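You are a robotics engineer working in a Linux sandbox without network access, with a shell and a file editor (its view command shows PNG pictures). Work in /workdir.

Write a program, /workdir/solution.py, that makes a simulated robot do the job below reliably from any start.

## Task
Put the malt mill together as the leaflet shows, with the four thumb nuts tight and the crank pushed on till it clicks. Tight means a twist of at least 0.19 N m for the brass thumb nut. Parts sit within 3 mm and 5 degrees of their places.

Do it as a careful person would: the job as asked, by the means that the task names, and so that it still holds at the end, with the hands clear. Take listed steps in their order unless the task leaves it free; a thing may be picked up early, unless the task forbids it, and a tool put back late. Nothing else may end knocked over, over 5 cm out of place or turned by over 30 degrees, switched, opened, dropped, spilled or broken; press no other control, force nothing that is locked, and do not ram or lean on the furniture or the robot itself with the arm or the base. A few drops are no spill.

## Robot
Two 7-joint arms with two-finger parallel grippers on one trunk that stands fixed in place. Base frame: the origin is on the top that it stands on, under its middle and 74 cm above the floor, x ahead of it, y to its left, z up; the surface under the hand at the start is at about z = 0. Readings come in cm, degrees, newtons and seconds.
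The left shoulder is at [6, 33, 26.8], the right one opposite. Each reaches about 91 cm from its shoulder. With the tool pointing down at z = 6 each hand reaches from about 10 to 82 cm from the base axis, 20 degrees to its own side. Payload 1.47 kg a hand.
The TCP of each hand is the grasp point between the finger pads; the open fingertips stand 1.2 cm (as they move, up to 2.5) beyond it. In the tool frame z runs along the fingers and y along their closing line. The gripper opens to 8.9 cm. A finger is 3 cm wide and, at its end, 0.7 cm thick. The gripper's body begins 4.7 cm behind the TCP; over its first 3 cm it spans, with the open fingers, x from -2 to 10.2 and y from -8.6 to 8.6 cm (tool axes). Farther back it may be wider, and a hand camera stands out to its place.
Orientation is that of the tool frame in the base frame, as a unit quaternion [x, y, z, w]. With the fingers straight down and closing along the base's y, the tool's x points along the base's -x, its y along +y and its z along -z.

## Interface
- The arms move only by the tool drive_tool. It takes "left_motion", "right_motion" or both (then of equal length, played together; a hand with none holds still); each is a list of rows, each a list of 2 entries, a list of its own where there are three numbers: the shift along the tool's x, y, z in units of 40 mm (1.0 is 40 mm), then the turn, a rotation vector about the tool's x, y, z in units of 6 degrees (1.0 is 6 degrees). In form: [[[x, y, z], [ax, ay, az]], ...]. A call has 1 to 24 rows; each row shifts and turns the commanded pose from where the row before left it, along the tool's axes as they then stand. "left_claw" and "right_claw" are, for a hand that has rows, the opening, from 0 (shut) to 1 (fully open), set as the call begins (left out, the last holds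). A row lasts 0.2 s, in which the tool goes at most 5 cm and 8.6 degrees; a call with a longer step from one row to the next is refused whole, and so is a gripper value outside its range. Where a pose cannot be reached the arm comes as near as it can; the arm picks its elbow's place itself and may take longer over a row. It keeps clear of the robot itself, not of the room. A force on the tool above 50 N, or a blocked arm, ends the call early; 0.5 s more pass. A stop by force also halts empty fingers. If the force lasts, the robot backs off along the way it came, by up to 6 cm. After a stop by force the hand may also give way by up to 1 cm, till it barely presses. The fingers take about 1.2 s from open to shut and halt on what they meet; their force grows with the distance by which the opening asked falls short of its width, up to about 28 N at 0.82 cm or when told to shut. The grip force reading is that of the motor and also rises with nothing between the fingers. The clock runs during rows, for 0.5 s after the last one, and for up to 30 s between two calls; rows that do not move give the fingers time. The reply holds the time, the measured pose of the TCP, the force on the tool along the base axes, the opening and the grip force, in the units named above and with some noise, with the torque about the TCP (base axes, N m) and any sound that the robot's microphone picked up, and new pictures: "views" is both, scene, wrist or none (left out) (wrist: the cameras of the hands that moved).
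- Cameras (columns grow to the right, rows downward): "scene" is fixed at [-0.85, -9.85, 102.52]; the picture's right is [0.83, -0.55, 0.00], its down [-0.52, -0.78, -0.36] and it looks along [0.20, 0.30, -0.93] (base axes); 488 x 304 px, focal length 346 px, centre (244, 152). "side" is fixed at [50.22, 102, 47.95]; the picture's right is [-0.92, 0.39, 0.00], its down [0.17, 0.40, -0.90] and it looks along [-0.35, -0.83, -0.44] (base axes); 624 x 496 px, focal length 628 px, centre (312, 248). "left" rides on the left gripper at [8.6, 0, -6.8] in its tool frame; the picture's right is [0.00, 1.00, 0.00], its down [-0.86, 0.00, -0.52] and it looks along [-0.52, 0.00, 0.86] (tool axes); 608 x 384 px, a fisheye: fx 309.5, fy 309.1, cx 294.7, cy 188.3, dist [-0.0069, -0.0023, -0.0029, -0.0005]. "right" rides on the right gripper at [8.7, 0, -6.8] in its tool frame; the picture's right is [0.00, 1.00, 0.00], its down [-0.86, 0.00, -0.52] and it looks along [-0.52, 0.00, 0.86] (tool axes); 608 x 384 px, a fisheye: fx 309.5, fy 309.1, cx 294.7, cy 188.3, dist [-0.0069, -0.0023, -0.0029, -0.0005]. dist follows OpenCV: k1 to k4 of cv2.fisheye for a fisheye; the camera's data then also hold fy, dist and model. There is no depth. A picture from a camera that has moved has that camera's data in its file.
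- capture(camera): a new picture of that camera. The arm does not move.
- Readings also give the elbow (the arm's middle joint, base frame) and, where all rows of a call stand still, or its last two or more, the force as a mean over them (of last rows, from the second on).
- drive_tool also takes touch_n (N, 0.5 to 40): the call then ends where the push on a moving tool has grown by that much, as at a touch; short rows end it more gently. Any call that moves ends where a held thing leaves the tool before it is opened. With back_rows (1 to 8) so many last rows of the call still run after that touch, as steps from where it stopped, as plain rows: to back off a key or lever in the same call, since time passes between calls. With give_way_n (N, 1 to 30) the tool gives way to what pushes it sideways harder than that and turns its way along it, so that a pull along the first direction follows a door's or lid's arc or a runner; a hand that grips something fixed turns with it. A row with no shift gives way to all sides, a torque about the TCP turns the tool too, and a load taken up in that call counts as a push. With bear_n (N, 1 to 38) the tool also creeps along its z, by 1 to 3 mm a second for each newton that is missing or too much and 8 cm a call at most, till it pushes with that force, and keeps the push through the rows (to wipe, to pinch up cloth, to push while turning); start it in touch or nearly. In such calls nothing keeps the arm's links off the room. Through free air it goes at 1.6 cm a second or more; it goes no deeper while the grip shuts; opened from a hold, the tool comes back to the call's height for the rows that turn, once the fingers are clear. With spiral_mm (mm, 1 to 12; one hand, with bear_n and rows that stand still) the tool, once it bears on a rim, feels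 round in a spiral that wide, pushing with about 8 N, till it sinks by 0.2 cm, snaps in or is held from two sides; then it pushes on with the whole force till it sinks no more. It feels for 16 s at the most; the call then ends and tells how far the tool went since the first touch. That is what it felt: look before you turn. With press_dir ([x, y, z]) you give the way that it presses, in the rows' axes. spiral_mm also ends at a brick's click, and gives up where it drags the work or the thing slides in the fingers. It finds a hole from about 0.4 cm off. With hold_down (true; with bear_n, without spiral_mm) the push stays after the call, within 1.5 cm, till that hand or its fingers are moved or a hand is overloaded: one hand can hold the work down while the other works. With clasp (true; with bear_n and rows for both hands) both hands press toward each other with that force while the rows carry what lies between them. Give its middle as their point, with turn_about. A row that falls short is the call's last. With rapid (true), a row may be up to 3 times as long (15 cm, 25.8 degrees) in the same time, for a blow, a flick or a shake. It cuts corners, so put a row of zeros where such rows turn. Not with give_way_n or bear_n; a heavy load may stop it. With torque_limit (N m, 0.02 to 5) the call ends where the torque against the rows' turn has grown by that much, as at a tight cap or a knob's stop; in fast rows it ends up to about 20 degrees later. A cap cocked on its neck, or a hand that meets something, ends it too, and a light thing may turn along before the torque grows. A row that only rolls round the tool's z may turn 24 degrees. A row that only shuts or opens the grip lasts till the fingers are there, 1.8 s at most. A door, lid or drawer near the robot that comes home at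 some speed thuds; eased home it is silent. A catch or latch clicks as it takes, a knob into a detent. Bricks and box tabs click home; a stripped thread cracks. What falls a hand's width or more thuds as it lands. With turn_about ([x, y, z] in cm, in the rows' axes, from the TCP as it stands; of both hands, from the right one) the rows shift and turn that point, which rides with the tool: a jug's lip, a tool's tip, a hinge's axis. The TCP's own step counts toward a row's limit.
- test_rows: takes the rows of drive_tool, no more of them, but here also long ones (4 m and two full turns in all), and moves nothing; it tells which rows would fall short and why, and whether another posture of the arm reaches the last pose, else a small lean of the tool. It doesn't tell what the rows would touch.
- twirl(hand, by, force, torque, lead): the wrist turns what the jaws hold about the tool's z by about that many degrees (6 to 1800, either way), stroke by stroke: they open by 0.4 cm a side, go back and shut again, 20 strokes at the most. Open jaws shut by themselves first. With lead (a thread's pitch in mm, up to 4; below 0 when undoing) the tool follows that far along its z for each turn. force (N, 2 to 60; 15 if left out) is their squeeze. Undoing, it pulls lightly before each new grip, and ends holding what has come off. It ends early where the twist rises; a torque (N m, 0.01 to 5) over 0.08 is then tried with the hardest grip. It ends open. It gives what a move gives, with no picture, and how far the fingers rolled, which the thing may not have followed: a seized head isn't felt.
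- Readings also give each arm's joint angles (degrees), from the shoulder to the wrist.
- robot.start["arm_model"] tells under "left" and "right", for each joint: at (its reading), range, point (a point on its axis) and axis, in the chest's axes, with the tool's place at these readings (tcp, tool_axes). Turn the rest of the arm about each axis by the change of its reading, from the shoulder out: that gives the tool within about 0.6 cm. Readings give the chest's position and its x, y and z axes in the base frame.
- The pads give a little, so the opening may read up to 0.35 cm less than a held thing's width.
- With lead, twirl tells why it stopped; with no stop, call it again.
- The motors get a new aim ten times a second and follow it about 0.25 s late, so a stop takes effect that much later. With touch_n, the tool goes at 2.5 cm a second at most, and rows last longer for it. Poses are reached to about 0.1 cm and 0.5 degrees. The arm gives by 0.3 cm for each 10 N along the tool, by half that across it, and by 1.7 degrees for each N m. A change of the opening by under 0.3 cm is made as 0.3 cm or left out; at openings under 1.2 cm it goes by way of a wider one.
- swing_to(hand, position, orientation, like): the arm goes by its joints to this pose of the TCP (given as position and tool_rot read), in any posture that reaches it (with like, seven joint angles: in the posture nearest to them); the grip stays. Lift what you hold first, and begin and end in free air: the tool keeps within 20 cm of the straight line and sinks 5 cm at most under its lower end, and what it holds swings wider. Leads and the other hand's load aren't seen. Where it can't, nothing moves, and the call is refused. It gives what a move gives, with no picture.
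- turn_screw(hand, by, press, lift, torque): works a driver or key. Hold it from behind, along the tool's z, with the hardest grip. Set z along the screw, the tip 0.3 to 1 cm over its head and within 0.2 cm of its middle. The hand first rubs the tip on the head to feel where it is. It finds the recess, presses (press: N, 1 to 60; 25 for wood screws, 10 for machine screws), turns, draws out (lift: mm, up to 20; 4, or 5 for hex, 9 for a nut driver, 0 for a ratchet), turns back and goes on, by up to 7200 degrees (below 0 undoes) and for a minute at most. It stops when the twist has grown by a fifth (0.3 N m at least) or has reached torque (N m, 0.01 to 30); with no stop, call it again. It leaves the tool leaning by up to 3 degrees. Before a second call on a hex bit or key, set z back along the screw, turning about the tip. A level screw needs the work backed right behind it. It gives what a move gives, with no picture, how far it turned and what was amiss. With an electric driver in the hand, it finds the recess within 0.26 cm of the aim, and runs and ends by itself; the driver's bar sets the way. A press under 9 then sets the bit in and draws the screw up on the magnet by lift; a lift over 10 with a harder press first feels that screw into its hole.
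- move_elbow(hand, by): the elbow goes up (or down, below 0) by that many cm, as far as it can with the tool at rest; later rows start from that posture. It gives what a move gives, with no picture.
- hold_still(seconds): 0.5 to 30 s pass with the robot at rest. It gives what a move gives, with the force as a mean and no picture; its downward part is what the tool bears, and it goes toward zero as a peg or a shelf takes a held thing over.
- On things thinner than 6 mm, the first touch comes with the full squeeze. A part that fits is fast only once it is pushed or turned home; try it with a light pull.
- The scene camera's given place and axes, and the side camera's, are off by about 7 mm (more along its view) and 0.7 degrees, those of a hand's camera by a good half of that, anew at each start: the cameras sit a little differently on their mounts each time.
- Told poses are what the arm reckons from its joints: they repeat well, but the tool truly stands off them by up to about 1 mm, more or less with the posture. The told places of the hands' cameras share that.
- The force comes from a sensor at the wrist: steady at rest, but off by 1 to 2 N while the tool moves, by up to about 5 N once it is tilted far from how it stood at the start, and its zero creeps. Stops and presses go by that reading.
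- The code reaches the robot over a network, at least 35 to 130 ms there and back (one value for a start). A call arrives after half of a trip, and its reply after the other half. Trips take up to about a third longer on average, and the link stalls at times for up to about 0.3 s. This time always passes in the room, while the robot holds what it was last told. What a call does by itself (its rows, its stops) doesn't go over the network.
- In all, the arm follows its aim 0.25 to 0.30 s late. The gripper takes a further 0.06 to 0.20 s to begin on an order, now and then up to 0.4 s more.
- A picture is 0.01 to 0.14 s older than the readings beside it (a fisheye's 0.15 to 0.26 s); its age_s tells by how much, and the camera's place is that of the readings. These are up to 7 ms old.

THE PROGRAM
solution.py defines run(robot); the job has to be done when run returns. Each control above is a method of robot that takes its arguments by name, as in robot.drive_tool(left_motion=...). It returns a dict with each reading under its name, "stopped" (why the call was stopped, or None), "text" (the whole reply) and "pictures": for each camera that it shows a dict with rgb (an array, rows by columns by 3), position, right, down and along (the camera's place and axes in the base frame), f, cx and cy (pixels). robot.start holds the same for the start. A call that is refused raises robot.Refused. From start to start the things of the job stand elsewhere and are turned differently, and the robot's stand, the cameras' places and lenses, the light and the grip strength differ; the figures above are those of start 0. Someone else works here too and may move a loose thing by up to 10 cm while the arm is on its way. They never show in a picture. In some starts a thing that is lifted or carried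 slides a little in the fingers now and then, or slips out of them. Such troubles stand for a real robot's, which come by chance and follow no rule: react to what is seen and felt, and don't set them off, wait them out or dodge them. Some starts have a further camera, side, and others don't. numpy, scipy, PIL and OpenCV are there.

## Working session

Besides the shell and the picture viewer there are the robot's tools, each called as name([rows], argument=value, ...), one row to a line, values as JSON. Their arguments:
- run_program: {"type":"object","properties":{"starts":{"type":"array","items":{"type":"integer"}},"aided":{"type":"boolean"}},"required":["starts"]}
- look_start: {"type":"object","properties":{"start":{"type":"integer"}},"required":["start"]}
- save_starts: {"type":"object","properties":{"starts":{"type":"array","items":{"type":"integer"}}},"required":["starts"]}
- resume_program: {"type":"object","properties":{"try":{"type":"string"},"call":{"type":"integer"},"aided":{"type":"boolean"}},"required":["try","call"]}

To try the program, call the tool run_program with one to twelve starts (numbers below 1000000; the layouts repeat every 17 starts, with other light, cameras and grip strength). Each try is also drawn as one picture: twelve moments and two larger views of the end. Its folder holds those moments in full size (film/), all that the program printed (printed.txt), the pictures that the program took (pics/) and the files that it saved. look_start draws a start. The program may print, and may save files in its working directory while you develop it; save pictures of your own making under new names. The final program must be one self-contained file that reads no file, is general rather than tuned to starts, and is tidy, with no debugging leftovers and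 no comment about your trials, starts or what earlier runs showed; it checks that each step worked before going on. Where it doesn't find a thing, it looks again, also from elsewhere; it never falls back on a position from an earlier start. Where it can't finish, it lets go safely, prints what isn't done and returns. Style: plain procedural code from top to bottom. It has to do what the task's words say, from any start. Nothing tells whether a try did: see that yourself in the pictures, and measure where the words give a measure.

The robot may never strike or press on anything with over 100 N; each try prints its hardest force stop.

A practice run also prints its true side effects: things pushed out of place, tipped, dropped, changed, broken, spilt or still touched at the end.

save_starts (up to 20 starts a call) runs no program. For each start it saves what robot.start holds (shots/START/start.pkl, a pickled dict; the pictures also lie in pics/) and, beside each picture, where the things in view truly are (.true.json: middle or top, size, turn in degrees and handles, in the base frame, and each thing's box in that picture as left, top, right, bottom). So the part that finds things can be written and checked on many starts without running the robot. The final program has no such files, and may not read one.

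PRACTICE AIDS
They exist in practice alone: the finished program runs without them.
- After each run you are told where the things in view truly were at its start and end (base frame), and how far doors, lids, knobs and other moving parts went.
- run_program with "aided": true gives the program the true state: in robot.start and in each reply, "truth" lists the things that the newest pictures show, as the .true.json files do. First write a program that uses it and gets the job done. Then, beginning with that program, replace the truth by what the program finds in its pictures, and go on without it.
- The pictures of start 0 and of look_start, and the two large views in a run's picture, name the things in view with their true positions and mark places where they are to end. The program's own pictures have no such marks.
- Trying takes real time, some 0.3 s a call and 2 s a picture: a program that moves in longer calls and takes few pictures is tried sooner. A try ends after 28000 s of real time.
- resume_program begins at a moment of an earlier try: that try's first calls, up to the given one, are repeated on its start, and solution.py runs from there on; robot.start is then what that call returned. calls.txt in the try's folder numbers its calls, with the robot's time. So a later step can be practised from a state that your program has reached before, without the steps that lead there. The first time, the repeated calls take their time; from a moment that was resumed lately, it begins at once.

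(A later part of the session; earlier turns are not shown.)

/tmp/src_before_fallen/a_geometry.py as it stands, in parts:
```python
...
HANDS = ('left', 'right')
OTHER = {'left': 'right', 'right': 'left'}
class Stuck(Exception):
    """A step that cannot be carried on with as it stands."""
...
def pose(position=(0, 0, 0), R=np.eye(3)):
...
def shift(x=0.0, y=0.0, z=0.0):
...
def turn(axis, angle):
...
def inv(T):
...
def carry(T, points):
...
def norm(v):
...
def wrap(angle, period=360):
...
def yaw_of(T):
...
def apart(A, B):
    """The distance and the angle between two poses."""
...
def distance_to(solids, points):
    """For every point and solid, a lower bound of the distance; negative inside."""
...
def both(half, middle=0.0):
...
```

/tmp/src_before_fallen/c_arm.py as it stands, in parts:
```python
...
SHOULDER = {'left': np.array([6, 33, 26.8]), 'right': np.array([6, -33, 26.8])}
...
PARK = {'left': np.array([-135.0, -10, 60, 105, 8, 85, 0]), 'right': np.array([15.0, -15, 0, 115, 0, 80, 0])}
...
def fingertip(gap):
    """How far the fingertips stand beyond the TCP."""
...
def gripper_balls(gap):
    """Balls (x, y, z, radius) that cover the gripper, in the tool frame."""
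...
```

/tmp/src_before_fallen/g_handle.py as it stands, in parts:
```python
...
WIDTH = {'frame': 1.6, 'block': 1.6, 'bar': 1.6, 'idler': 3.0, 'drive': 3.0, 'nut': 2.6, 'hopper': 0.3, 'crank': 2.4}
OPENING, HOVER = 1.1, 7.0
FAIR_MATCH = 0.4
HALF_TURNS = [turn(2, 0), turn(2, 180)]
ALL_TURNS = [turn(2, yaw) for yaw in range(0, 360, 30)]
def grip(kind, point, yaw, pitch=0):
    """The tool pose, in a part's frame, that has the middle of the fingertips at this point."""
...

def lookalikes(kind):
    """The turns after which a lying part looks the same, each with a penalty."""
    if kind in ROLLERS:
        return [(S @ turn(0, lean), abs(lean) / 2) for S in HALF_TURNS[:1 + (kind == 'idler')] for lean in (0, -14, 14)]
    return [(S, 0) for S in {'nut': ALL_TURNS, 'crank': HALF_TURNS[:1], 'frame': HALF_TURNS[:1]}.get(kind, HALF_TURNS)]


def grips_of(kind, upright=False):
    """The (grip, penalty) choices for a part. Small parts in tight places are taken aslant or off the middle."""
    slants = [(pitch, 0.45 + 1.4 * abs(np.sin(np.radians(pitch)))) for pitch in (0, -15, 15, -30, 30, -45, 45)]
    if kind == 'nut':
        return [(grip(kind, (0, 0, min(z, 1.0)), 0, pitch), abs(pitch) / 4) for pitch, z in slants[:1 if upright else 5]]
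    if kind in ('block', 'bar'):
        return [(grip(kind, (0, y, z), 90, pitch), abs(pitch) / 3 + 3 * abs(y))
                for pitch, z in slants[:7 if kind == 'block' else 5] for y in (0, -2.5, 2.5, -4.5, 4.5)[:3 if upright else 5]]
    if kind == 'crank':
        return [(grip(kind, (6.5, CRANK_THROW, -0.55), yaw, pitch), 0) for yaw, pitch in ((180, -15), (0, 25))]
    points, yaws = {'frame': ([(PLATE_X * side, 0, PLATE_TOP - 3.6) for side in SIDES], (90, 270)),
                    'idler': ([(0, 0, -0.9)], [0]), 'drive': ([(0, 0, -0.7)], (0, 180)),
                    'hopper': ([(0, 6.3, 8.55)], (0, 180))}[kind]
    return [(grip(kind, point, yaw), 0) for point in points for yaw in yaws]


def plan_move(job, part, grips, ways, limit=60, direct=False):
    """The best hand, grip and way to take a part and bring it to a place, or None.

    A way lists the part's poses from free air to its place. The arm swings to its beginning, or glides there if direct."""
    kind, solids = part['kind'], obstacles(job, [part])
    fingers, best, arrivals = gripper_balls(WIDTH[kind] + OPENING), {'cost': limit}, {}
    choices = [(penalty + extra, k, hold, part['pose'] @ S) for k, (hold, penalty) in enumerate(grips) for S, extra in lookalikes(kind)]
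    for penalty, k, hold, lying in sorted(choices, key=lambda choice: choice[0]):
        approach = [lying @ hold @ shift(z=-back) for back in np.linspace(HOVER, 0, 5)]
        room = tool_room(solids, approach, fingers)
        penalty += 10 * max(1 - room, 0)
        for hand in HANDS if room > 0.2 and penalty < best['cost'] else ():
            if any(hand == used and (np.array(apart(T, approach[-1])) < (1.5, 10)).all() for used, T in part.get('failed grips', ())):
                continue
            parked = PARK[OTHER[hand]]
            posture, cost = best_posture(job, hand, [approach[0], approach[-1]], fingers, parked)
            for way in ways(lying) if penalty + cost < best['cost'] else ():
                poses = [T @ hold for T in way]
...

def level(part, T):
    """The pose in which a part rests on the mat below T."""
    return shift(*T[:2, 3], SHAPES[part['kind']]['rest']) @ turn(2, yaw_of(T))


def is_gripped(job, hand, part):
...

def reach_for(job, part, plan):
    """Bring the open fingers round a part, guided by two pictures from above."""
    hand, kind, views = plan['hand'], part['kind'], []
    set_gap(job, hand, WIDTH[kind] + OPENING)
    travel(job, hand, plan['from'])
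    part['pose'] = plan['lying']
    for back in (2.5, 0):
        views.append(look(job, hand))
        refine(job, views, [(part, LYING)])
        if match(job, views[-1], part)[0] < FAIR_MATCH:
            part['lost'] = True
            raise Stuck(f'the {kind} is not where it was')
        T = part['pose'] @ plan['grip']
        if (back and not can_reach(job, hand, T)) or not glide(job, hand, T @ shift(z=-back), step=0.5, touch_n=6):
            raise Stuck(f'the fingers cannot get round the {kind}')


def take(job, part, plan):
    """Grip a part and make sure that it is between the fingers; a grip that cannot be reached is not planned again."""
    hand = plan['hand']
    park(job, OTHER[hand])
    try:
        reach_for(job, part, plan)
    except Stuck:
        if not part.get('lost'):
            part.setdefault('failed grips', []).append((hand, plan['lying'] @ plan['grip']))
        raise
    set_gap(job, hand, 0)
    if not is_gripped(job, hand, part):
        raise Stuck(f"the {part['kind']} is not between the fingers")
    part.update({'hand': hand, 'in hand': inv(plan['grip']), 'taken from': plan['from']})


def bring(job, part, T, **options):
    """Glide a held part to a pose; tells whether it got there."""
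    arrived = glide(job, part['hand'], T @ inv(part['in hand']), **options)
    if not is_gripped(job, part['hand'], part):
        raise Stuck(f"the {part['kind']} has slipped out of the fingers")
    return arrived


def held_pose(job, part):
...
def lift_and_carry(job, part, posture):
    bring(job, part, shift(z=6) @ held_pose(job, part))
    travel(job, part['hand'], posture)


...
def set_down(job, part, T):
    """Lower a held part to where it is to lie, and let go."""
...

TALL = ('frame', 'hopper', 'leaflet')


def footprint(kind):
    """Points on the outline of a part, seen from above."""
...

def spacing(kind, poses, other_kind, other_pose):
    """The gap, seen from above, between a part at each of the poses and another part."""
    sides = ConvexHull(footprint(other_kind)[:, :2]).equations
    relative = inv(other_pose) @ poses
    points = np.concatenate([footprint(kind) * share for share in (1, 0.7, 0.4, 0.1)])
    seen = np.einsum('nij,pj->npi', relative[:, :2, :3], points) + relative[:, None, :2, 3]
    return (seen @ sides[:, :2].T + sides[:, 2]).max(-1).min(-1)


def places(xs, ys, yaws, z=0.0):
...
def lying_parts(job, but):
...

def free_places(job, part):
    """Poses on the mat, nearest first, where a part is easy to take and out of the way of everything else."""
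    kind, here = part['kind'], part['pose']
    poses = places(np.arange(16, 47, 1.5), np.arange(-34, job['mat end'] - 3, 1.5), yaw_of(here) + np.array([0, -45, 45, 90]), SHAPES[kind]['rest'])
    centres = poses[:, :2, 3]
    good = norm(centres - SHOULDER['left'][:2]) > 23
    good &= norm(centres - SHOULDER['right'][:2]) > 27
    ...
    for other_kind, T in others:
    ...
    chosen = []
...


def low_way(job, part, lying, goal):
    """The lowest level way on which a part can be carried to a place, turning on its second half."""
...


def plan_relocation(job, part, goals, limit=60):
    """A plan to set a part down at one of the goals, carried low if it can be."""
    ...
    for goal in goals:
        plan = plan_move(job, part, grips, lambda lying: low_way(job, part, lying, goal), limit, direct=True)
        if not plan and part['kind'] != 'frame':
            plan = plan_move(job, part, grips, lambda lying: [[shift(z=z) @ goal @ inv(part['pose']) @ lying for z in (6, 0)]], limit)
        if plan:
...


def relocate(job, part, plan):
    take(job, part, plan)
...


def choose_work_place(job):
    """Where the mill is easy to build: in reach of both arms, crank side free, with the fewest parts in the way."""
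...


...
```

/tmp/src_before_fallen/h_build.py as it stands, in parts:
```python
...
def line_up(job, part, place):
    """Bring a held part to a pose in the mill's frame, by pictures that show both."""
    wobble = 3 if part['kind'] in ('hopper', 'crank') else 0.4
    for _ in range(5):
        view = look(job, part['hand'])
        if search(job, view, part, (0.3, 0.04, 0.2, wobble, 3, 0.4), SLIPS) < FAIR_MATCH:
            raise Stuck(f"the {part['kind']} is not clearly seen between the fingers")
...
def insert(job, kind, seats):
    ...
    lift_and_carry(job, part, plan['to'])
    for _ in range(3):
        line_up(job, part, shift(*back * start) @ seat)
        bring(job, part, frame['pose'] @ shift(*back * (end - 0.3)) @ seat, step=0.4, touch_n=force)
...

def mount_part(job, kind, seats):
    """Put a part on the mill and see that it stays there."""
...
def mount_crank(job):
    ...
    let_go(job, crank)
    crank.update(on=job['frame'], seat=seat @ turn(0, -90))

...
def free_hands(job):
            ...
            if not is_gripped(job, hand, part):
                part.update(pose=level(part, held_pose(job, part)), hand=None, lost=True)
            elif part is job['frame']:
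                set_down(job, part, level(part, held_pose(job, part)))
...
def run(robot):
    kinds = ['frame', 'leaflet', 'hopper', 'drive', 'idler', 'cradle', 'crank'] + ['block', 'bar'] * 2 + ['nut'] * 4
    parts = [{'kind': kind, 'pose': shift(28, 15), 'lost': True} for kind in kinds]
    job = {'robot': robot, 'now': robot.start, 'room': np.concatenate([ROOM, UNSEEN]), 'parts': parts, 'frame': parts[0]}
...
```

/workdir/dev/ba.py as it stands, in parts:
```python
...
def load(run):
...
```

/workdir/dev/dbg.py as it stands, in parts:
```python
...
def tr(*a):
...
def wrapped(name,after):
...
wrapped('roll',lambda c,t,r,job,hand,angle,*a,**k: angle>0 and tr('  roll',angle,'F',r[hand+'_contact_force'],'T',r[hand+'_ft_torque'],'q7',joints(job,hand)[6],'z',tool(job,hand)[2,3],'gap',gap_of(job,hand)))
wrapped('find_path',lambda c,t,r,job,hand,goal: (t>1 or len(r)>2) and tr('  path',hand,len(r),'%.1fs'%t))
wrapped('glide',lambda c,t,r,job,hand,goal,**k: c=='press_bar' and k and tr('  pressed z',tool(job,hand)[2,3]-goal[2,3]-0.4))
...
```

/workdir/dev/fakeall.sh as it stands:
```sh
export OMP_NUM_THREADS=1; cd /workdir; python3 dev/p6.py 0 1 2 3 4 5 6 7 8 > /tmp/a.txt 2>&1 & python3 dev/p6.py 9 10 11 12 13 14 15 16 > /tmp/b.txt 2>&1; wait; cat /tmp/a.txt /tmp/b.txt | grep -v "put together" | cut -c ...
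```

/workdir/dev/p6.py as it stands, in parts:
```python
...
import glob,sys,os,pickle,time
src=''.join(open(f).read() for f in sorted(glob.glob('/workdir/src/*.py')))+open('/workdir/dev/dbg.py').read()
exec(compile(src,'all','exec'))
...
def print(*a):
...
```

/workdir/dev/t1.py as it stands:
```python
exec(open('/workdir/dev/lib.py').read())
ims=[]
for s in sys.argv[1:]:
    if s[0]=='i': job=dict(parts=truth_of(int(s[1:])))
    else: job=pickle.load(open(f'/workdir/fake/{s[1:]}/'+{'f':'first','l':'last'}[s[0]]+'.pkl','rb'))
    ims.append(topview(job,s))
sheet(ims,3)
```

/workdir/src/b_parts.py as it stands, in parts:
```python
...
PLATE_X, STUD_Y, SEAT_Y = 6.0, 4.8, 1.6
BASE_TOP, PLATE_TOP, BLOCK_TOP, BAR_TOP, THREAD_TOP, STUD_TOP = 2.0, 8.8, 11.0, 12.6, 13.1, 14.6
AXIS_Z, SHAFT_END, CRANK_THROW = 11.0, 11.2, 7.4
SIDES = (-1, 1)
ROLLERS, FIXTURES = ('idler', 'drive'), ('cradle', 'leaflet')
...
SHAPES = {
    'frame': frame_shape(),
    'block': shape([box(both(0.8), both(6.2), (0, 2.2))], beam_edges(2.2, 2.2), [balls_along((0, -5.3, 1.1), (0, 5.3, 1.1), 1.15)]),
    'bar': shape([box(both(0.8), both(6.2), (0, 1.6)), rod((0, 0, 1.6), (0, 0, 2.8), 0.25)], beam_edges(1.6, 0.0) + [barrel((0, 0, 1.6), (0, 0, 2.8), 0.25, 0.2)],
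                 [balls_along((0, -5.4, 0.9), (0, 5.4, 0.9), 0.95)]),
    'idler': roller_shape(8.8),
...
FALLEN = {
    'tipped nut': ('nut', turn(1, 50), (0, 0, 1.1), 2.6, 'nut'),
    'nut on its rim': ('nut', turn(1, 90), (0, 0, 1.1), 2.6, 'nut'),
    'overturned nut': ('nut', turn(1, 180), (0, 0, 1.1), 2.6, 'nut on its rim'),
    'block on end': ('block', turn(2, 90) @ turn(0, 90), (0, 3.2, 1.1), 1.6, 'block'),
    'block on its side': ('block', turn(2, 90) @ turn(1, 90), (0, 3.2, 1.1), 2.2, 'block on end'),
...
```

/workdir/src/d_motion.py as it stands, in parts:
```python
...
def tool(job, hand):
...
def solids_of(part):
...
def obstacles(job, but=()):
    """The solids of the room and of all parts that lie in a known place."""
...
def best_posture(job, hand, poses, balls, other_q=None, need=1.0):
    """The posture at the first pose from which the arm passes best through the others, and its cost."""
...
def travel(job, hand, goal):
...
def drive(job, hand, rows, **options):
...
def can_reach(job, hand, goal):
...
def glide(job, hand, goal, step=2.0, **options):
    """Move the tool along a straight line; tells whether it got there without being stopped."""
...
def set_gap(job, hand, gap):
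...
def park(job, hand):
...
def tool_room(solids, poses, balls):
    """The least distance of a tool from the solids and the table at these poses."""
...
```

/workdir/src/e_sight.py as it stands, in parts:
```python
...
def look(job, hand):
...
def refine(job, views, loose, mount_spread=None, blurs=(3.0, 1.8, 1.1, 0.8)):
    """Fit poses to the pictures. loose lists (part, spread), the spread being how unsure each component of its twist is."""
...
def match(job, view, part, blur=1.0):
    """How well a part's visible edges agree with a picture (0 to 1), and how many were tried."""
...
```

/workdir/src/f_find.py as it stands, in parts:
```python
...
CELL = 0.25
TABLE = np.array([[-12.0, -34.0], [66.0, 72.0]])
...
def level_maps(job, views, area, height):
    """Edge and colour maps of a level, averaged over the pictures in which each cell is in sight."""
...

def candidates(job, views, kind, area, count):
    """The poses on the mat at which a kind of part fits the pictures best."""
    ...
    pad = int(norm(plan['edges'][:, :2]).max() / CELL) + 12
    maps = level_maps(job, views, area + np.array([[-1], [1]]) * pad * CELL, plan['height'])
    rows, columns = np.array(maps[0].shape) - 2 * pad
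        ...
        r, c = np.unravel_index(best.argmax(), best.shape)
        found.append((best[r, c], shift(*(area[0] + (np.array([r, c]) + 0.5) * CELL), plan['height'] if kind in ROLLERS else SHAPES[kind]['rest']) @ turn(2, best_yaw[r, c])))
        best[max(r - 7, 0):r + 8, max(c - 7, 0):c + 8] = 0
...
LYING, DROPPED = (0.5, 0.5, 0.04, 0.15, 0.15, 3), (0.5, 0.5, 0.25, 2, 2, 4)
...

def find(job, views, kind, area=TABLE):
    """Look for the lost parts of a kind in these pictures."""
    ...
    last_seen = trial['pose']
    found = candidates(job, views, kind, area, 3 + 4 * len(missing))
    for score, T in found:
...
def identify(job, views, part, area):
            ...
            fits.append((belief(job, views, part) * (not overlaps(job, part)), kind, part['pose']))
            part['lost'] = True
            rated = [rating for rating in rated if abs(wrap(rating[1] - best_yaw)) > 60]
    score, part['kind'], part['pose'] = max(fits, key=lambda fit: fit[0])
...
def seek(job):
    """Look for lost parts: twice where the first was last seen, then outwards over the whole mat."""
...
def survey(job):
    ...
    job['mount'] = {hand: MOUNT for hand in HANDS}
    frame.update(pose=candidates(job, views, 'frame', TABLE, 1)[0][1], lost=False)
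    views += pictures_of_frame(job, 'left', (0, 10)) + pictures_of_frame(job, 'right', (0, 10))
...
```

```bash
cd /workdir && python3 - <<'E'
def sub(path, old, new, count=1):
    s=open(path).read(); assert old in s, (path, old); open(path,'w').write(s.replace(old,new,count))
def cut(path, a, b, new):
    s=open(path).read(); i=s.index(a); j=s.index(b,i) if b else len(s); open(path,'w').write(s[:i]+new+s[j:])
F='src/f_find.py'
sub(F,"def find(job, views, kind, area=TABLE):","def find(job, views, kind):")
sub(F,"candidates(job, views, kind, area, 3 + 4 * len(missing))","candidates(job, views, kind, 3 + 4 * len(missing))")
sub(F,"def candidates(job, views, kind, area, count):","def candidates(job, views, kind, count):")
sub(F,"level_maps(job, views, area + np.array([[-1], [1]]) * pad * CELL, plan['height'])","level_maps(job, views, TABLE + np.array([[-1], [1]]) * pad * CELL, plan['height'])")
sub(F,"shift(*(area[0] + (np.array([r, c]) + 0.5) * CELL)","shift(*(TABLE[0] + (np.array([r, c]) + 0.5) * CELL)")
sub(F,"candidates(job, views, 'frame', TABLE, 1)","candidates(job, views, 'frame', 1)")

G='src/g_handle.py'
sub(G,"OPENING, HOVER = 1.1, 7.0","WIDTH.update({kind: way_up[3] for kind, way_up in FALLEN.items()})\nOPENING, HOVER = 1.1, 7.0")
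cut(G,"def lookalikes(kind):","def level(part, T):",'''def lookalikes(kind):
    """The turns after which a lying part looks the same, each with a penalty."""
    if kind in ROLLERS:
        return [(S @ turn(0, lean), abs(lean) / 2) for S in HALF_TURNS[:1 + (kind == 'idler')] for lean in (0, -14, 14)]
    turns = ALL_TURNS if kind in ('nut', 'overturned nut') else HALF_TURNS if kind in ('block', 'bar', 'hopper') else HALF_TURNS[:1]
    return [(S, 0) for S in turns]


def fingertip_height(kind, T):
    """The height of the lowest corner of the fingertips at a tool pose."""
    return carry(T, [(x, 0, fingertip(WIDTH[kind])) for x in both(1.5)])[:, 2].min()


def slanted_grips(kind):
    """The grips on a fallen part at every slant, moved along the fingertips' edge until they clear the mat."""
    name, tilt, spot, width, _ = FALLEN[kind]
    spots = np.unique([carry(tilt @ S, spot).round(3) for S in HALF_TURNS], axis=0)
    grips = []
    for point, yaw, pitch in itertools.product(spots[spots[:, 2] > spots[:, 2].max() - 1], (0, 180), range(-75, 76, 15)):
        hold = grip(kind, point, yaw, pitch) @ shift(z=0.25)
        aside = max(0.3 - SHAPES[kind]['rest'] - fingertip_height(kind, hold), 0) / (hold[2, 0] + 1e-9)
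        hold = hold @ shift(x=aside)
        if abs(aside) < 1.3 and distance_to(SHAPES[kind]['solids'], carry(hold, gripper_balls(width + OPENING)[:, :3])).min() > 0.45:
            grips.append((hold, abs(pitch) / 8))
    return grips


def grips_of(kind, upright=False):
    """The (grip, penalty) choices for a part. Small parts in tight places are taken aslant or off the middle."""
    slants = [(pitch, 0.45 + 1.4 * abs(np.sin(np.radians(pitch)))) for pitch in (0, -15, 15, -30, 30, -45, 45)]
    if kind == 'nut':
        return [(grip(kind, (0, 0, min(z, 1.0)), 0, pitch), abs(pitch) / 4) for pitch, z in slants[:1 if upright else 5]]
    if kind in ('block', 'bar'):
        return [(grip(kind, (0, y, z), 90, pitch), abs(pitch) / 3 + 3 * abs(y))
                for pitch, z in slants[:7 if kind == 'block' else 5] for y in (0, -2.5, 2.5, -4.5, 4.5)[:3 if upright else 5]]
    if kind in CRANKS:
        handle = CRANK_THROW if kind == 'crank' else -CRANK_THROW
        return [(grip(kind, (6.5, handle, -0.55), yaw, pitch), 0) for yaw, pitch in ((180, -15), (0, 25))]
    if kind in FALLEN:
        return slanted_grips(kind)
    points, yaws = {'frame': ([(PLATE_X * side, 0, PLATE_TOP - 3.6) for side in SIDES], (90, 270)),
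                    'idler': ([(0, 0, -0.9)], [0]), 'drive': ([(0, 0, -0.7)], (0, 180)),
                    'hopper': ([(0, 6.3, 8.55)], (0, 180))}[kind]
    return [(grip(kind, point, yaw), 0) for point in points for yaw in yaws]


def plan_move(job, part, grips, ways, limit=60, direct=False):
    """The best hand, grip and way to take a part and bring it to a place, or None. Grips that were tried before cost more.

    A way lists the part's poses from free air to its place. The arm swings to its beginning, or glides there if direct."""
    kind, solids = part['kind'], obstacles(job, [part])
    fingers, best, arrivals = gripper_balls(WIDTH[kind] + OPENING), {'cost': limit}, {}
    choices = [(penalty + extra, hold, part['pose'] @ S) for hold, penalty in grips for S, extra in lookalikes(kind)]
    for penalty, hold, lying in sorted(choices, key=lambda choice: choice[0]):
        approach = [lying @ hold @ shift(z=-back) for back in np.linspace(HOVER, 0, 5)]
        room = tool_room(solids, approach, fingers)
        open_ways = ways(lying, hold) if room > 0.2 and penalty < best['cost'] else []
        for hand in HANDS if open_ways else ():
            tries = sum(hand == used and (np.array(apart(T, approach[-1])) < (1.5, 10)).all() for used, T in part['tried grips'])
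            burden, parked = penalty + 10 * max(1 - room, 0) + 8 * tries, PARK[OTHER[hand]]
            posture, cost = best_posture(job, hand, [approach[0], approach[-1]], fingers, parked)
            for way in open_ways if burden + cost < best['cost'] else ():
                poses = [T @ hold for T in way]
                if direct:
                    posture, cost = best_posture(job, hand, [approach[0], approach[-1]] + poses, fingers, parked)
                    goal, effort = None, 0 if tool_room(solids, poses, fingers) > 0.2 else np.inf
                else:
                    key = (hand, np.round(poses[-1], 2).tobytes())
                    if key not in arrivals:
                        free = tool_room(solids, poses[:1], fingers) > 0.5 and tool_room(solids, poses, fingers) > 0.05
                        arrivals[key] = best_posture(job, hand, poses, fingers, parked) if free else (None, np.inf)
                    goal, effort = arrivals[key]
                if burden + cost + effort < best['cost']:
                    best = {'cost': burden + cost + effort, 'hand': hand, 'grip': hold, 'lying': lying, 'from': posture, 'way': way, 'to': goal}
    return best if 'hand' in best else None


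''')
sub(G,"HALF_TURNS = [","CRANKS = ('crank', 'overturned crank')\nHALF_TURNS = [")
cut(G,"def reach_for(job, part, plan):","def bring(",'''def lose(part):
    """Note that a part has to be looked for."""
    part.update(kind=part['name'], hand=None, lost=True)


def take(job, part, plan):
    """Bring the open fingers round a part, guided by two pictures, and grip it."""
    hand, kind, views = plan['hand'], part['kind'], []
    part['tried grips'].append((hand, plan['lying'] @ plan['grip']))
    park(job, OTHER[hand])
    set_gap(job, hand, WIDTH[kind] + OPENING)
    travel(job, hand, plan['from'])
    part['pose'] = plan['lying']
    for back in (2.5, 0):
        views.append(look(job, hand))
        refine(job, views, [(part, DROPPED if kind in FALLEN else LYING)])
        if match(job, views[-1], part)[0] < FAIR_MATCH:
            lose(part)
            raise Stuck(f'the {kind} is not where it was')
        T = part['pose'] @ plan['grip']
        if (back and not can_reach(job, hand, T)) or not glide(job, hand, T @ shift(z=-back), step=0.5, touch_n=6):
            raise Stuck(f'the fingers cannot get round the {kind}')
    set_gap(job, hand, 0)
    if not is_gripped(job, hand, part):
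        lose(part)
        raise Stuck(f'the {kind} is not between the fingers')
    part.update({'hand': hand, 'in hand': inv(plan['grip']), 'taken from': plan['from']})


''')
sub(G,"    bring(job, part, shift(z=6) @ held_pose(job, part))\n","    bring(job, part, tool(job, part['hand']) @ shift(z=-HOVER) @ part['in hand'])\n")
sub(G,"TALL = ('frame', 'hopper', 'leaflet')\n\n\n","")
sub(G,"def spacing(kind,",'''def is_tall(kind):
    return SHAPES[kind]['edges'][:, 2].max() + SHAPES[kind]['rest'] > 5


def spacing(kind,''')
cut(G,"def free_places(job, part):","def low_way(",'''def free_places(job, part, kind, ease, shun=None):
    """New places on the mat, nearest first, for a part that lies as this kind. ease scales the room that is left round it."""
    here = part['pose']
    poses = places(np.arange(16, 47, 1.5), np.arange(-34, job['mat end'] - 3, 1.5), yaw_of(here) + np.arange(0, 360, 45), SHAPES[kind]['rest'])
    centres, yaws = poses[:, :2, 3], np.degrees(np.arctan2(poses[:, 1, 0], poses[:, 0, 0]))

    def change_from(T):
        return norm(centres - T[:2, 3]) + abs(wrap(yaws - yaw_of(T))) / 15 * (kind != 'nut')

    good = (norm(centres - SHOULDER['left'][:2]) > 23) & (norm(centres - SHOULDER['right'][:2]) > 27)
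    good &= (poses[:, 1, :3] @ footprint(kind).T).max(1) + centres[:, 1] < job['mat end'] + (2 if kind == 'hopper' else -3)
    others = [(other['kind'], other['pose'], other is shun) for other in lying_parts(job, part)] + [('frame', job['work place'], False)]
    others += [('hopper', job['work place'] @ shift(15, -SEAT_Y), False)] * is_tall(kind)
    for other_kind, T, shunned in others:
        need = 6 if is_tall(kind) or is_tall(other_kind) else 3.5
        good[good] = spacing(kind, poses[good], other_kind, T) > need * (1.6 if shunned else ease)
    for _, T in part['tried places']:
        good &= change_from(T) > 5
    chosen = []
    while good.any() and len(chosen) < 8:
        chosen.append(poses[good][(change_from(here) + norm(centres - here[:2, 3]))[good].argmin()])
        good &= change_from(chosen[-1]) > 5
    return chosen


''')
sub(G,"for _, T in part['tried places']:","for T in part['tried places'] + [here] * (kind == part['kind']):")
sub(G,"lambda lying: low_way(","lambda lying, _: low_way(")
sub(G,"lambda lying: [[shift(z=z) @ goal","lambda lying, _: [[shift(z=z) @ goal")
cut(G,"def relocate(job, part, plan):","def choose_work_place(",'''def plan_turning(job, part):
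    """A plan to lay a fallen part down one step nearer to upright, or None."""
    kind = part['kind']
    name, tilt, _, _, following = FALLEN[kind]
    turns = [(FALLEN[following][1] if following in FALLEN else np.eye(4)) @ S @ inv(tilt) for S in HALF_TURNS[:1 + (name != 'nut')]]
    goals = [T @ change for T in free_places(job, part, following, 1.5) or free_places(job, part, following, 1) for change in turns]

    def ways(_, hold):
        falls = [max(0.2 - fingertip_height(kind, goal @ hold), 0) for goal in goals]
        return [[shift(z=fall + z) @ goal for z in (5, 0)] for goal, fall in zip(goals, falls) if fall < 1.3 and (goal @ hold)[2, 2] < -0.2]

    return plan_move(job, part, grips_of(kind), ways, 90)


def relocate(job, part, plan):
    """Carry out a plan that ends on the mat, and see how the part lies there."""
    turned = abs(plan['way'][-1][2, 2] - plan['lying'][2, 2]) > 0.2
    take(job, part, plan)
    if plan['to'] is not None:
        lift_and_carry(job, part, plan['to'])
    for T in plan['way'][:-1]:
        if not bring(job, part, T):
            raise Stuck(f"the {part['kind']} was stopped on its way")
    set_down(job, part, plan['way'][-1])
    if not turned:
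        view = look(job, plan['hand'])
        refine(job, [view], [(part, LYING)], blurs=(6, 4, 3, 1.8, 1.1))
    if turned or match(job, view, part)[0] < FAIR_MATCH:
        lose(part)
        seek(job)


''')
cut(G,"def choose_work_place(job):",None,'''def room_to_take(kind):
    """The gap that a lying part needs beside the mill for the gripper to get at it."""
    return 1.5 if kind == 'nut' else 3.7


def choose_work_place(job):
    """Where the mill is easy to build: in reach of both arms, crank side free, with the fewest parts in the way."""
    frame = job['frame']
    poses = np.concatenate([places(np.arange(24, 36), np.arange(8, 27), range(-90, -41, 6)), [frame['pose']]])
    yaws = np.degrees(np.arctan2(poses[:, 1, 0], poses[:, 0, 0]))
    off = np.c_[poses[:, :2, 3] - (29, 15), wrap(yaws + 64) / 5]
    cost = norm(off) + 5 * np.maximum(abs(off) - (6, 12, 6), 0).sum(1)
    cost[-1] -= 10
    for stud in itertools.product(both(PLATE_X), both(STUD_Y), [0], [1]):
        cost += 12 * np.maximum(20.5 - norm((poses @ stud)[:, :2] - SHOULDER['left'][:2]), 0)
    for part in lying_parts(job, frame):
        gap = spacing('frame', poses, part['kind'], part['pose'])
        if part['kind'] == 'leaflet':
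            cost += 20 * np.maximum(8 - distance_to(solids_of(part), (poses @ (22, 6, 16, 1))[:, :3])[:, 0], 0)
        if part['kind'] in FIXTURES + ROLLERS:
            cost += 30 * np.maximum(2.5 - gap, 0)
        else:
            cost += 12 * (gap < room_to_take(part['kind'])) + np.clip(4.5 - gap, 0, 3)
    return poses[cost.argmin()]


def clear_away(job, part, shun=None, depth=2):
    """Move a part to a free place or, if it cannot be taken, first one of its neighbours."""
    for ease in (1, 0.4):
        plan = plan_relocation(job, part, free_places(job, part, part['kind'], ease, shun))
        if plan:
            part['tried places'].append(part['pose'])
            return relocate(job, part, plan)
    movable = [other for other in lying_parts(job, part) if other['kind'] not in FIXTURES + ROLLERS + ('frame',) and other is not shun]
    gaps = [spacing(part['kind'], part['pose'][None], other['kind'], other['pose'])[0] - 4 * is_tall(other['kind']) for other in movable]
    if not depth or min(gaps, default=9) > 3:
        raise Stuck(f"the {part['kind']} cannot be taken where it lies")
    clear_away(job, movable[np.argmin(gaps)], part, depth - 1)


def plan_fitting(job, name, ways):
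    """A part of this name and a plan to bring it along one of the ways; first it is set upright or freed if need be."""
    for _ in range(8):
        loose = sorted([part for part in lying_parts(job, None) if part['name'] == name], key=lambda part: part['kind'] in FALLEN)
        if not loose:
            raise Stuck(f'no {name} is in sight')
        ready = [part for part in loose if part['kind'] in (name, *CRANKS)]
        plans = [(part, plan_move(job, part, grips_of(part['kind'], upright=True), lambda *_: ways, 80)) for part in ready]
        if any(plan for _, plan in plans):
            return min([choice for choice in plans if choice[1]], key=lambda choice: choice[1]['cost'])
        turning = not ready and plan_turning(job, loose[0])
        if turning:
            relocate(job, loose[0], turning)
        else:
            clear_away(job, loose[0])
    raise Stuck(f'no {name} can be brought to the mill')


def set_up_frame(job):
    """Stand the frame on the work place, with its label towards the robot."""
    frame = job['frame']
    job['work place'] = goal = choose_work_place(job)
    for _ in range(8):
        if apart(frame['pose'], goal)[0] < 1.5 and apart(frame['pose'], goal)[1] < 8:
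            return
        in_the_way = [part for part in lying_parts(job, frame) if part['kind'] not in FIXTURES + ROLLERS
                      and spacing('frame', goal[None], part['kind'], part['pose'])[0] < room_to_take(part['kind'])]
        if in_the_way:
            clear_away(job, in_the_way[0])
        else:
            plan = plan_relocation(job, frame, [goal], 99)
            if not plan:
                raise Stuck('the frame cannot be moved')
            relocate(job, frame, plan)
    raise Stuck('the work place cannot be cleared')


''')
H='src/h_build.py'
sub(H,"wobble = 3 if part['kind'] in ('hopper', 'crank') else 0.4","wobble = 3 if part['name'] in ('hopper', 'crank') else 0.4")
sub(H,"(0.3, 0.04, 0.2, wobble, 3, 0.4)","(0.3, 0.04, 0.1, wobble, 3, 0.4)")
cut(H,"    for _ in range(3):\n        line_up(","def mount_part(",'''    hand = plan['hand']

    def slide_home():
        glide(job, hand, frame['pose'] @ shift(*back * (end - 0.3)) @ seat @ inv(part['in hand']), step=0.4, touch_n=force)
        return back @ (inv(frame['pose']) @ held_pose(job, part) - seat)[:3, 3] < end + 0.4 or not is_gripped(job, hand, part)

    def feel_round():
        ahead = -back @ (inv(tool(job, hand)) @ frame['pose'])[:3, :3].T
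        drive(job, hand, [np.zeros(6)], bear_n=force + 1, spiral_mm=4, press_dir=ahead.tolist())
        return back @ (inv(frame['pose']) @ held_pose(job, part) - seat)[:3, 3] < end + 0.4 or slide_home()

    for _ in range(3):
        line_up(job, part, shift(*back * start) @ seat)
        if slide_home() or feel_round():
            return part, seat
        bring(job, part, frame['pose'] @ shift(*back * (start + 1)) @ seat)
    raise Stuck(f'the {kind} does not go onto its seat')


''')
sub(H,"    part['lost'] = True\n    raise Stuck(f'the {kind} is not seen on its seat')","    lose(part)\n    raise Stuck(f'the {kind} is not seen on its seat')")
sub(H,"seat=seat @ turn(0, -90))","seat=seat @ turn(0, -90 if crank['kind'] == 'crank' else 90))")
sub(H,"                part.update(pose=level(part, held_pose(job, part)), hand=None, lost=True)\n","                part['pose'] = level(part, held_pose(job, part))\n                lose(part)\n")
sub(H,"parts = [{'kind': kind, 'pose': shift(28, 15), 'lost': True} for kind in kinds]","parts = [{'name': kind, 'kind': kind, 'pose': shift(28, 15), 'lost': True, 'tried grips': [], 'tried places': []} for kind in kinds]")
sub('dev/dbg.py',"wrapped('find_path',lambda c,t,r,job,hand,goal: (t>1 or len(r)>2) and tr('  path',hand,len(r),'%.1fs'%t))","""wrapped('find_path',lambda c,t,r,job,hand,goal,m: (t>1 or m<3) and tr('  path',hand,m,r and len(r),'%.1fs'%t))
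wrapped('identify',lambda c,t,r,job,views,part,area: tr('  identify',len(views),part['kind'],r,part['pose'][:3,3],'%.0f'%yaw_of(part['pose']),'%.1fs'%t))""")
E
python3 dev/n2.py 2>&1 | tail -1 | cut -c1-200; time bash dev/fakeall.sh
```

```text
(1.19, 1.7, 0.31, 1.28, 0.68, 1.28) [ 0.113  0.028 -0.146 -1.016  0.82 ] [0.073 0.018 0.073 0.498 0.028]
      1 Traceback (most recent call last):
      1   File "all", line 1842, in run
      1   File "all", line 1780, in run
      1   File "all", line 1835, in persist
      1   File "all", line 1747, in persist
      1   File "all", line 1617, in mount_part
      1   File "all", line 1813, in g
      1   File "all", line 1592, in insert
      1   File "all", line 1528, in plan_fitting
      1   File "all", line 1503, in clear_away
      1   File "all", line 1405, in free_places
      1 TypeError: can't multiply sequence by non-int of type 'numpy.bool'
      1 
      1 layout 0 sim 291 real 12 takes 10 fake 0 frame [29. 15.] -66
      1 Traceback (most recent call last):
      1   File "all", line 1842, in run
      1   File "all", line 1780, in run
      1   File "all", line 1835, in persist
      1   File "all", line 1747, in persist
      1   File "all", line 1542, in set_up_frame
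      1   File "all", line 1503, in clear_away
      1   File "all", line 1405, in free_places
      1 TypeError: can't multiply sequence by non-int of type 'numpy.bool'
      1 
      1 layout 1 sim 0 real 3 takes 0 fake 0 frame [27.8 21.1] 3
      1 Traceback (most recent call last):
      1   File "all", line 1842, in run
      1   File "all", line 1780, in run
      1   File "all", line 1835, in persist
      1   File "all", line 1747, in persist
      1   File "all", line 1542, in set_up_frame
      1   File "all", line 1503, in clear_away
      1   File "all", line 1405, in free_places
      1 TypeError: can't multiply sequence by non-int of type 'numpy.bool'
      1 
      1 layout 2 sim 0 real 3 takes 0 fake 0 frame [22.4 28. ] -85
      1 Traceback (most recent call last):
      1   File "all", line 1842, in run
      1   File "all", line 1780, in run
      1   File "all", line 1835, in persist
      1   File "all", line 1747, in persist
      1   File "all", line 1542, in set_up_frame
      1   File "all", line 1503, in clear_away
      1   File "all", line 1405, in free_places
      1 TypeError: can't multiply sequence by non-int of type 'numpy.bool'
      1 
      1 layout 3 sim 0 real 2 takes 0 fake 0 frame [18.4 19.1] 93
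      1 Traceback (most recent call last):
      1   File "all", line 1842, in run
      1   File "all", line 1780, in run
      1   File "all", line 1835, in persist
      1   File "all", line 1747, in persist
      1   File "all", line 1617, in mount_part
      1   File "all", line 1813, in g
      1   File "all", line 1592, in insert
      1   File "all", line 1528, in plan_fitting
      1   File "all", line 1503, in clear_away
      1   File "all", line 1405, in free_places
      1 TypeError: can't multiply sequence by non-int of type 'numpy.bool'
      1 
      1 layout 4 sim 284 real 16 takes 10 fake 0 frame [28. 16.] -60
      1 Traceback (most recent call last):
      1   File "all", line 1842, in run
      1   File "all", line 1780, in run
      1   File "all", line 1835, in persist
      1   File "all", line 1747, in persist
      1   File "all", line 1542, in set_up_frame
      1   File "all", line 1503, in clear_away
      1   File "all", line 1405, in free_places
      1 TypeError: can't multiply sequence by non-int of type 'numpy.bool'
      1 
      1 layout 5 sim 0 real 3 takes 0 fake 0 frame [25.5 13.3] -174
      1 Traceback (most recent call last):
      1   File "all", line 1842, in run
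      1   File "all", line 1780, in run
      1   File "all", line 1835, in persist
      1   File "all", line 1747, in persist
      1   File "all", line 1542, in set_up_frame
      1   File "all", line 1503, in clear_away
      1   File "all", line 1405, in free_places
      1 TypeError: can't multiply sequence by non-int of type 'numpy.bool'
      1 
      1 layout 6 sim 0 real 3 takes 0 fake 0 frame [21.4 24.7] -97
      1 Traceback (most recent call last):
      1   File "all", line 1842, in run
      1   File "all", line 1780, in run
      1   File "all", line 1835, in persist
      1   File "all", line 1747, in persist
      1   File "all", line 1542, in set_up_frame
      1   File "all", line 1503, in clear_away
      1   File "all", line 1405, in free_places
      1 TypeError: can't multiply sequence by non-int of type 'numpy.bool'
      1 
      1 layout 7 sim 0 real 3 takes 0 fake 0 frame [27.7 27. ] -93
      1 Traceback (most recent call last):
      1   File "all", line 1842, in run
      1   File "all", line 1780, in run
      1   File "all", line 1835, in persist
      1   File "all", line 1747, in persist
      1   File "all", line 1617, in mount_part
      1   File "all", line 1813, in g
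      1   File "all", line 1592, in insert
      1   File "all", line 1528, in plan_fitting
      1   File "all", line 1503, in clear_away
      1   File "all", line 1405, in free_places
      1 TypeError: can't multiply sequence by non-int of type 'numpy.bool'
      1 
      1 layout 8 sim 66 real 5 takes 2 fake 0 frame [32. 26.] -84
      1 layout 9 sim 545 real 15 takes 13 fake 0 frame [30. 15.] -72
      1 Traceback (most recent call last):
      1   File "all", line 1842, in run
      1   File "all", line 1780, in run
      1   File "all", line 1835, in persist
      1   File "all", line 1747, in persist
      1   File "all", line 1617, in mount_part
      1   File "all", line 1813, in g
      1   File "all", line 1592, in insert
      1   File "all", line 1528, in plan_fitting
      1   File "all", line 1503, in clear_away
      1   File "all", line 1405, in free_places
      1 TypeError: can't multiply sequence by non-int of type 'numpy.bool'
      1 
      1 layout 10 sim 178 real 10 takes 6 fake 0 frame [28. 13.] -66
      1 Traceback (most recent call last):
      1   File "all", line 1842, in run
      1   File "all", line 1780, in run
      1   File "all", line 1835, in persist
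      1   File "all", line 1747, in persist
      1   File "all", line 1542, in set_up_frame
      1   File "all", line 1503, in clear_away
      1   File "all", line 1405, in free_places
      1 TypeError: can't multiply sequence by non-int of type 'numpy.bool'
      1 
      1 layout 11 sim 0 real 3 takes 0 fake 0 frame [22.5 23. ] 82
      1 Traceback (most recent call last):
      1   File "all", line 1842, in run
      1   File "all", line 1780, in run
      1   File "all", line 1835, in persist
      1   File "all", line 1747, in persist
      1   File "all", line 1617, in mount_part
      1   File "all", line 1813, in g
      1   File "all", line 1592, in insert
      1   File "all", line 1528, in plan_fitting
      1   File "all", line 1503, in clear_away
      1   File "all", line 1405, in free_places
      1 TypeError: can't multiply sequence by non-int of type 'numpy.bool'
      1 
      1 layout 12 sim 279 real 11 takes 10 fake 0 frame [29. 16.] -60
      1 Traceback (most recent call last):
      1   File "all", line 1842, in run
      1   File "all", line 1780, in run
      1   File "all", line 1835, in persist
      1   File "all", line 1747, in persist
      1   File "all", line 1617, in mount_part
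      1   File "all", line 1813, in g
      1   File "all", line 1592, in insert
      1   File "all", line 1528, in plan_fitting
      1   File "all", line 1503, in clear_away
      1   File "all", line 1405, in free_places
      1 TypeError: can't multiply sequence by non-int of type 'numpy.bool'
      1 
      1 layout 13 sim 290 real 16 takes 10 fake 0 frame [32. 14.] -78
      1 Traceback (most recent call last):
      1   File "all", line 1842, in run
      1   File "all", line 1780, in run
      1   File "all", line 1835, in persist
      1   File "all", line 1747, in persist
      1   File "all", line 1542, in set_up_frame
      1   File "all", line 1503, in clear_away
      1   File "all", line 1405, in free_places
      1 TypeError: can't multiply sequence by non-int of type 'numpy.bool'
      1 
      1 layout 14 sim 0 real 3 takes 0 fake 0 frame [28.8 25.7] -87
      1 Traceback (most recent call last):
      1   File "all", line 1842, in run
      1   File "all", line 1780, in run
      1   File "all", line 1835, in persist
      1   File "all", line 1747, in persist
      1   File "all", line 1542, in set_up_frame
      1   File "all", line 1503, in clear_away
      1   File "all", line 1405, in free_places
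      1 TypeError: can't multiply sequence by non-int of type 'numpy.bool'
      1 
      1 layout 15 sim 0 real 2 takes 0 fake 0 frame [25.8 14.9] -91
      1 Traceback (most recent call last):
      1   File "all", line 1842, in run
      1   File "all", line 1780, in run
      1   File "all", line 1835, in persist
      1   File "all", line 1747, in persist
      1   File "all", line 1617, in mount_part
      1   File "all", line 1813, in g
      1   File "all", line 1592, in insert
      1   File "all", line 1528, in plan_fitting
      1   File "all", line 1503, in clear_away
      1   File "all", line 1405, in free_places
      1 TypeError: can't multiply sequence by non-int of type 'numpy.bool'
      1 
      1 layout 16 sim 278 real 15 takes 9 fake 0 frame [32. 22.] -84
real	1m16.330s
user	1m56.517s
sys	0m5.354s
```

```bash
cd /workdir && sed -i "s/    return SHAPES\[kind\]\['edges'\]\[:, 2\].max() + SHAPES\[kind\]\['rest'\] > 5/    return bool(SHAPES[kind]['edges'][:, 2].max() + SHAPES[kind]['rest'] > 5)/" src/g_handle.py && sed -i 's/| cut -c1-130/| grep -v "^  File" | cut -c1-130/' dev/fakeall.sh && time bash dev/fakeall.sh
```

```text
      1 layout 0 sim 576 real 17 takes 14 fake 0 frame [29. 15.] -66
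      1 layout 1 sim 639 real 23 takes 16 fake 0 frame [29. 17.] -60
      1 layout 2 sim 642 real 26 takes 17 fake 1 frame [30. 18.] -48
      1 layout 3 sim 614 real 32 takes 15 fake 0 frame [27. 17.] -42
      6 Mishap: the nut cannot be taken where it lies
      1 Not done: thumb nut, nut tightened, nut tightened, nut tightened, nut tightened, hopper, crank
      1 layout 4 sim 286 real 103 takes 10 fake 0 frame [28. 16.] -60
      1 layout 5 sim 628 real 21 takes 16 fake 0 frame [28. 15.] -72
      1 layout 6 sim 595 real 26 takes 15 fake 2 frame [25. 13.] -60
      6 Mishap: no drive can be brought to the mill
      1 Not done: drive roller, bearing bar, bar pressed down, bearing bar, bar pressed down, thumb nut, thumb nut, thumb nut, thumb
      1 layout 7 sim 1320 real 133 takes 53 fake 3 frame [32. 26.] -90
      6 Mishap: no drive can be brought to the mill
      1 Not done: drive roller, bearing bar, bar pressed down, bearing bar, bar pressed down, thumb nut, thumb nut, thumb nut, thumb
      1 layout 8 sim 1332 real 136 takes 53 fake 7 frame [32. 26.] -84
      1 layout 9 sim 545 real 15 takes 13 fake 0 frame [30. 15.] -72
      6 Mishap: the hopper cannot be taken where it lies
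      1 Not done: bearing bar, bar pressed down, thumb nut, thumb nut, thumb nut, thumb nut, nut tightened, nut tightened, nut tighte
      1 layout 10 sim 183 real 51 takes 6 fake 0 frame [28. 13.] -66
      1 layout 11 sim 645 real 24 takes 16 fake 0 frame [27. 17.] -42
      1 layout 12 sim 570 real 16 takes 14 fake 0 frame [29. 16.] -60
      1 layout 13 sim 570 real 20 takes 14 fake 0 frame [32. 14.] -78
      1 layout 14 sim 584 real 19 takes 15 fake 0 frame [31. 19.] -84
      1 layout 15 sim 622 real 35 takes 16 fake 0 frame [30. 17.] -72
      1 layout 16 sim 602 real 24 takes 15 fake 0 frame [32. 22.] -84
real	8m37.601s
user	10m59.882s
sys	0m46.228s
```

```bash
cd /workdir && python3 dev/t1.py f4 f7 f10 i4 i7 i10; for s in 4 10; do grep -B40 -m1 Mishap fake/$s/trace.txt | grep "plan\|took" | cut -c12-120 | sed 's/ [0-9.]*s$//' | uniq -c | tail -8; done; grep -m14 -A12 "STEP mount_part drive" fake/7/trace.txt | cut -c12-130 | head -14; grep FAKE fake/{2,6}/trace.txt | cut -c1-150
```

```text
      1   plan plan_fitting nut [15.  25.2] None
      1   plan plan_fitting nut [51.8 -3.8] ('right', 11, 'pitch 0', array([26.8,  8.4]))
      1   took nut right 2.60 0
      1   plan plan_fitting nut [15.  25.2] None
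     32   plan plan_relocation nut [15.  25.2] None
      8   plan plan_relocation bar [37.9 36.1] None
     32   plan plan_relocation hopper [37.3 46.9] None
STEP mount_part drive
  plan plan_fitting drive [21.58  1.4 ] None 0.3s
  plan plan_relocation drive [21.58  1.4 ] ('left', 4, 'pitch 0', array([ 26.5, -10. ])) 0.2s
  took drive left 3.00 0
  plan plan_fitting drive [ 26.5 -10. ] None 0.2s
  plan plan_relocation drive [ 26.5 -10. ] ('left', 4, 'pitch 0', array([ 29.5, -14.5])) 0.2s
  took drive left 3.00 0
  plan plan_fitting drive [ 29.5 -14.5] None 0.2s
  plan plan_relocation drive [ 29.5 -14.5] ('left', 5, 'pitch 0', array([ 28., -16.])) 0.1s
  took drive left 3.00 0
  plan plan_fitting drive [ 28. -16.] None 0.2s
  plan plan_relocation drive [ 28. -16.] ('left', 5, 'pitch 0', array([ 28., -16.])) 0.3s
  took drive left 3.00 0
fake/2/trace.txt:  93   121   FAKE arm room 0.36 ['drive', 'glide', 'g', 'bring', 'lift_and_carry']
fake/6/trace.txt: 133   192   FAKE arm room 0.36 ['drive', 'glide', 'g', 'let_go', 'mount_part']
fake/6/trace.txt: 133   192   FAKE arm room -0.50 ['drive', 'glide', 'g', 'let_go', 'mount_part']
```

View /workdir/v/a.png

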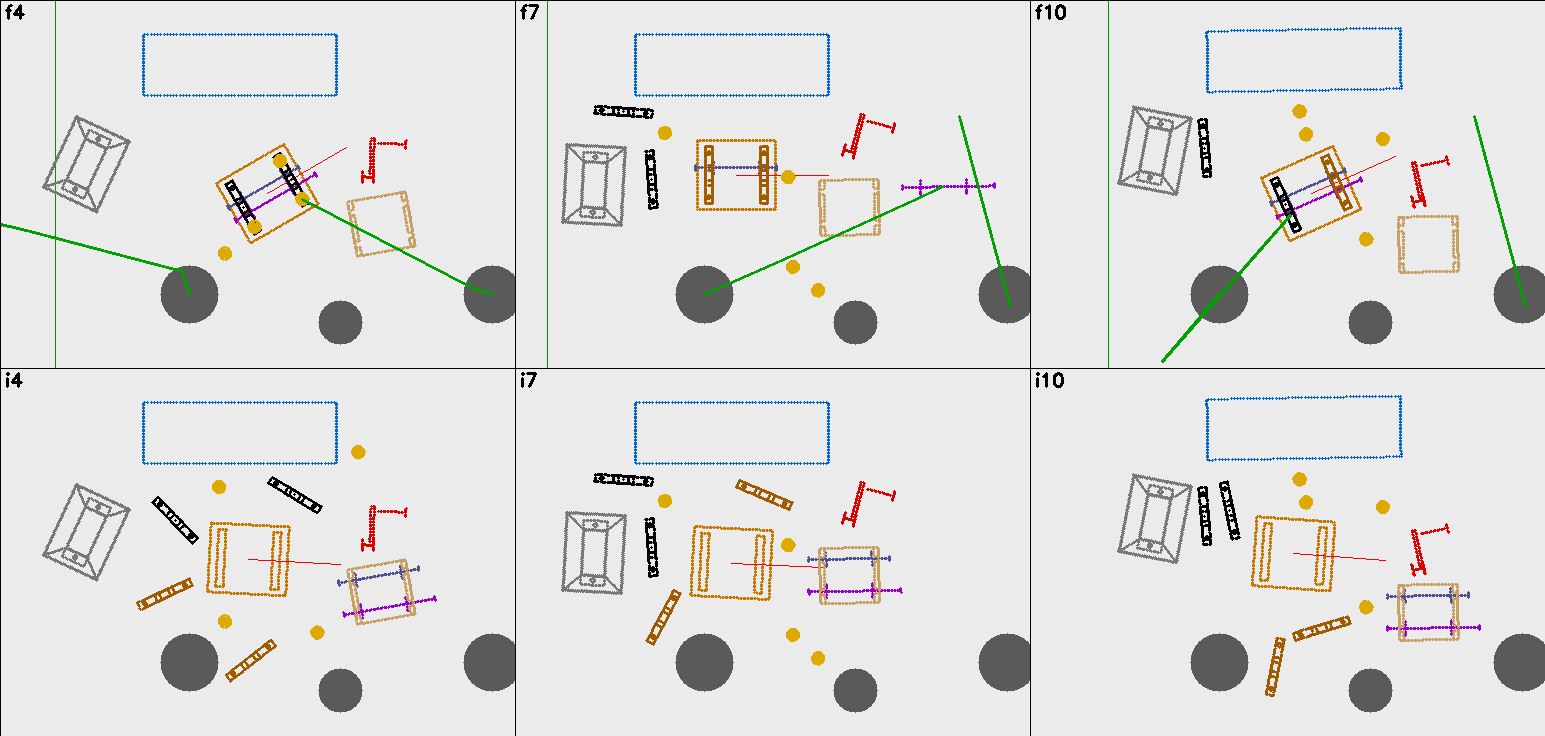

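```bash
cd /workdir && cat > dev/t4.py <<'E'
exec(open('/workdir/dev/lib.py').read())
job=pickle.load(open(f'/workdir/fake/10/first.pkl','rb'))
hop=[p for p in job['parts'] if p['kind']=='hopper'][0]; bar=[p for p in job['parts'] if p['kind']=='bar' and not p.get('on')][0]
print(job['mat end'],hop['pose'][:2,3])
for ease in (1,0.4):
    G=free_places(job,hop,'hopper',ease,bar); print([(T[:2,3].tolist(),round(yaw_of(T))) for T in G])
print(plan_move(job,hop,grips_of('hopper'),lambda l,h:[[l]],direct=True)['cost'])
E
python3 dev/t4.py
```

```text
57 [37.3 46.9]
[([44.5, -26.5], 34), ([46.0, -28.0], -56), ([37.0, -31.0], -11), ([40.0, -29.5], 34), ([44.5, -26.5], -146), ([46.0, -31.0], -11), ([41.5, -31.0], -56), ([46.0, -28.0], 124)]
[([46.0, -19.0], 79), ([46.0, -19.0], -101), ([44.5, -22.0], 34), ([46.0, -23.5], -11), ([37.0, -26.5], -11), ([40.0, -25.0], 34), ([44.5, -25.0], -56), ([44.5, -22.0], -146)]
2.8152331902658734
```

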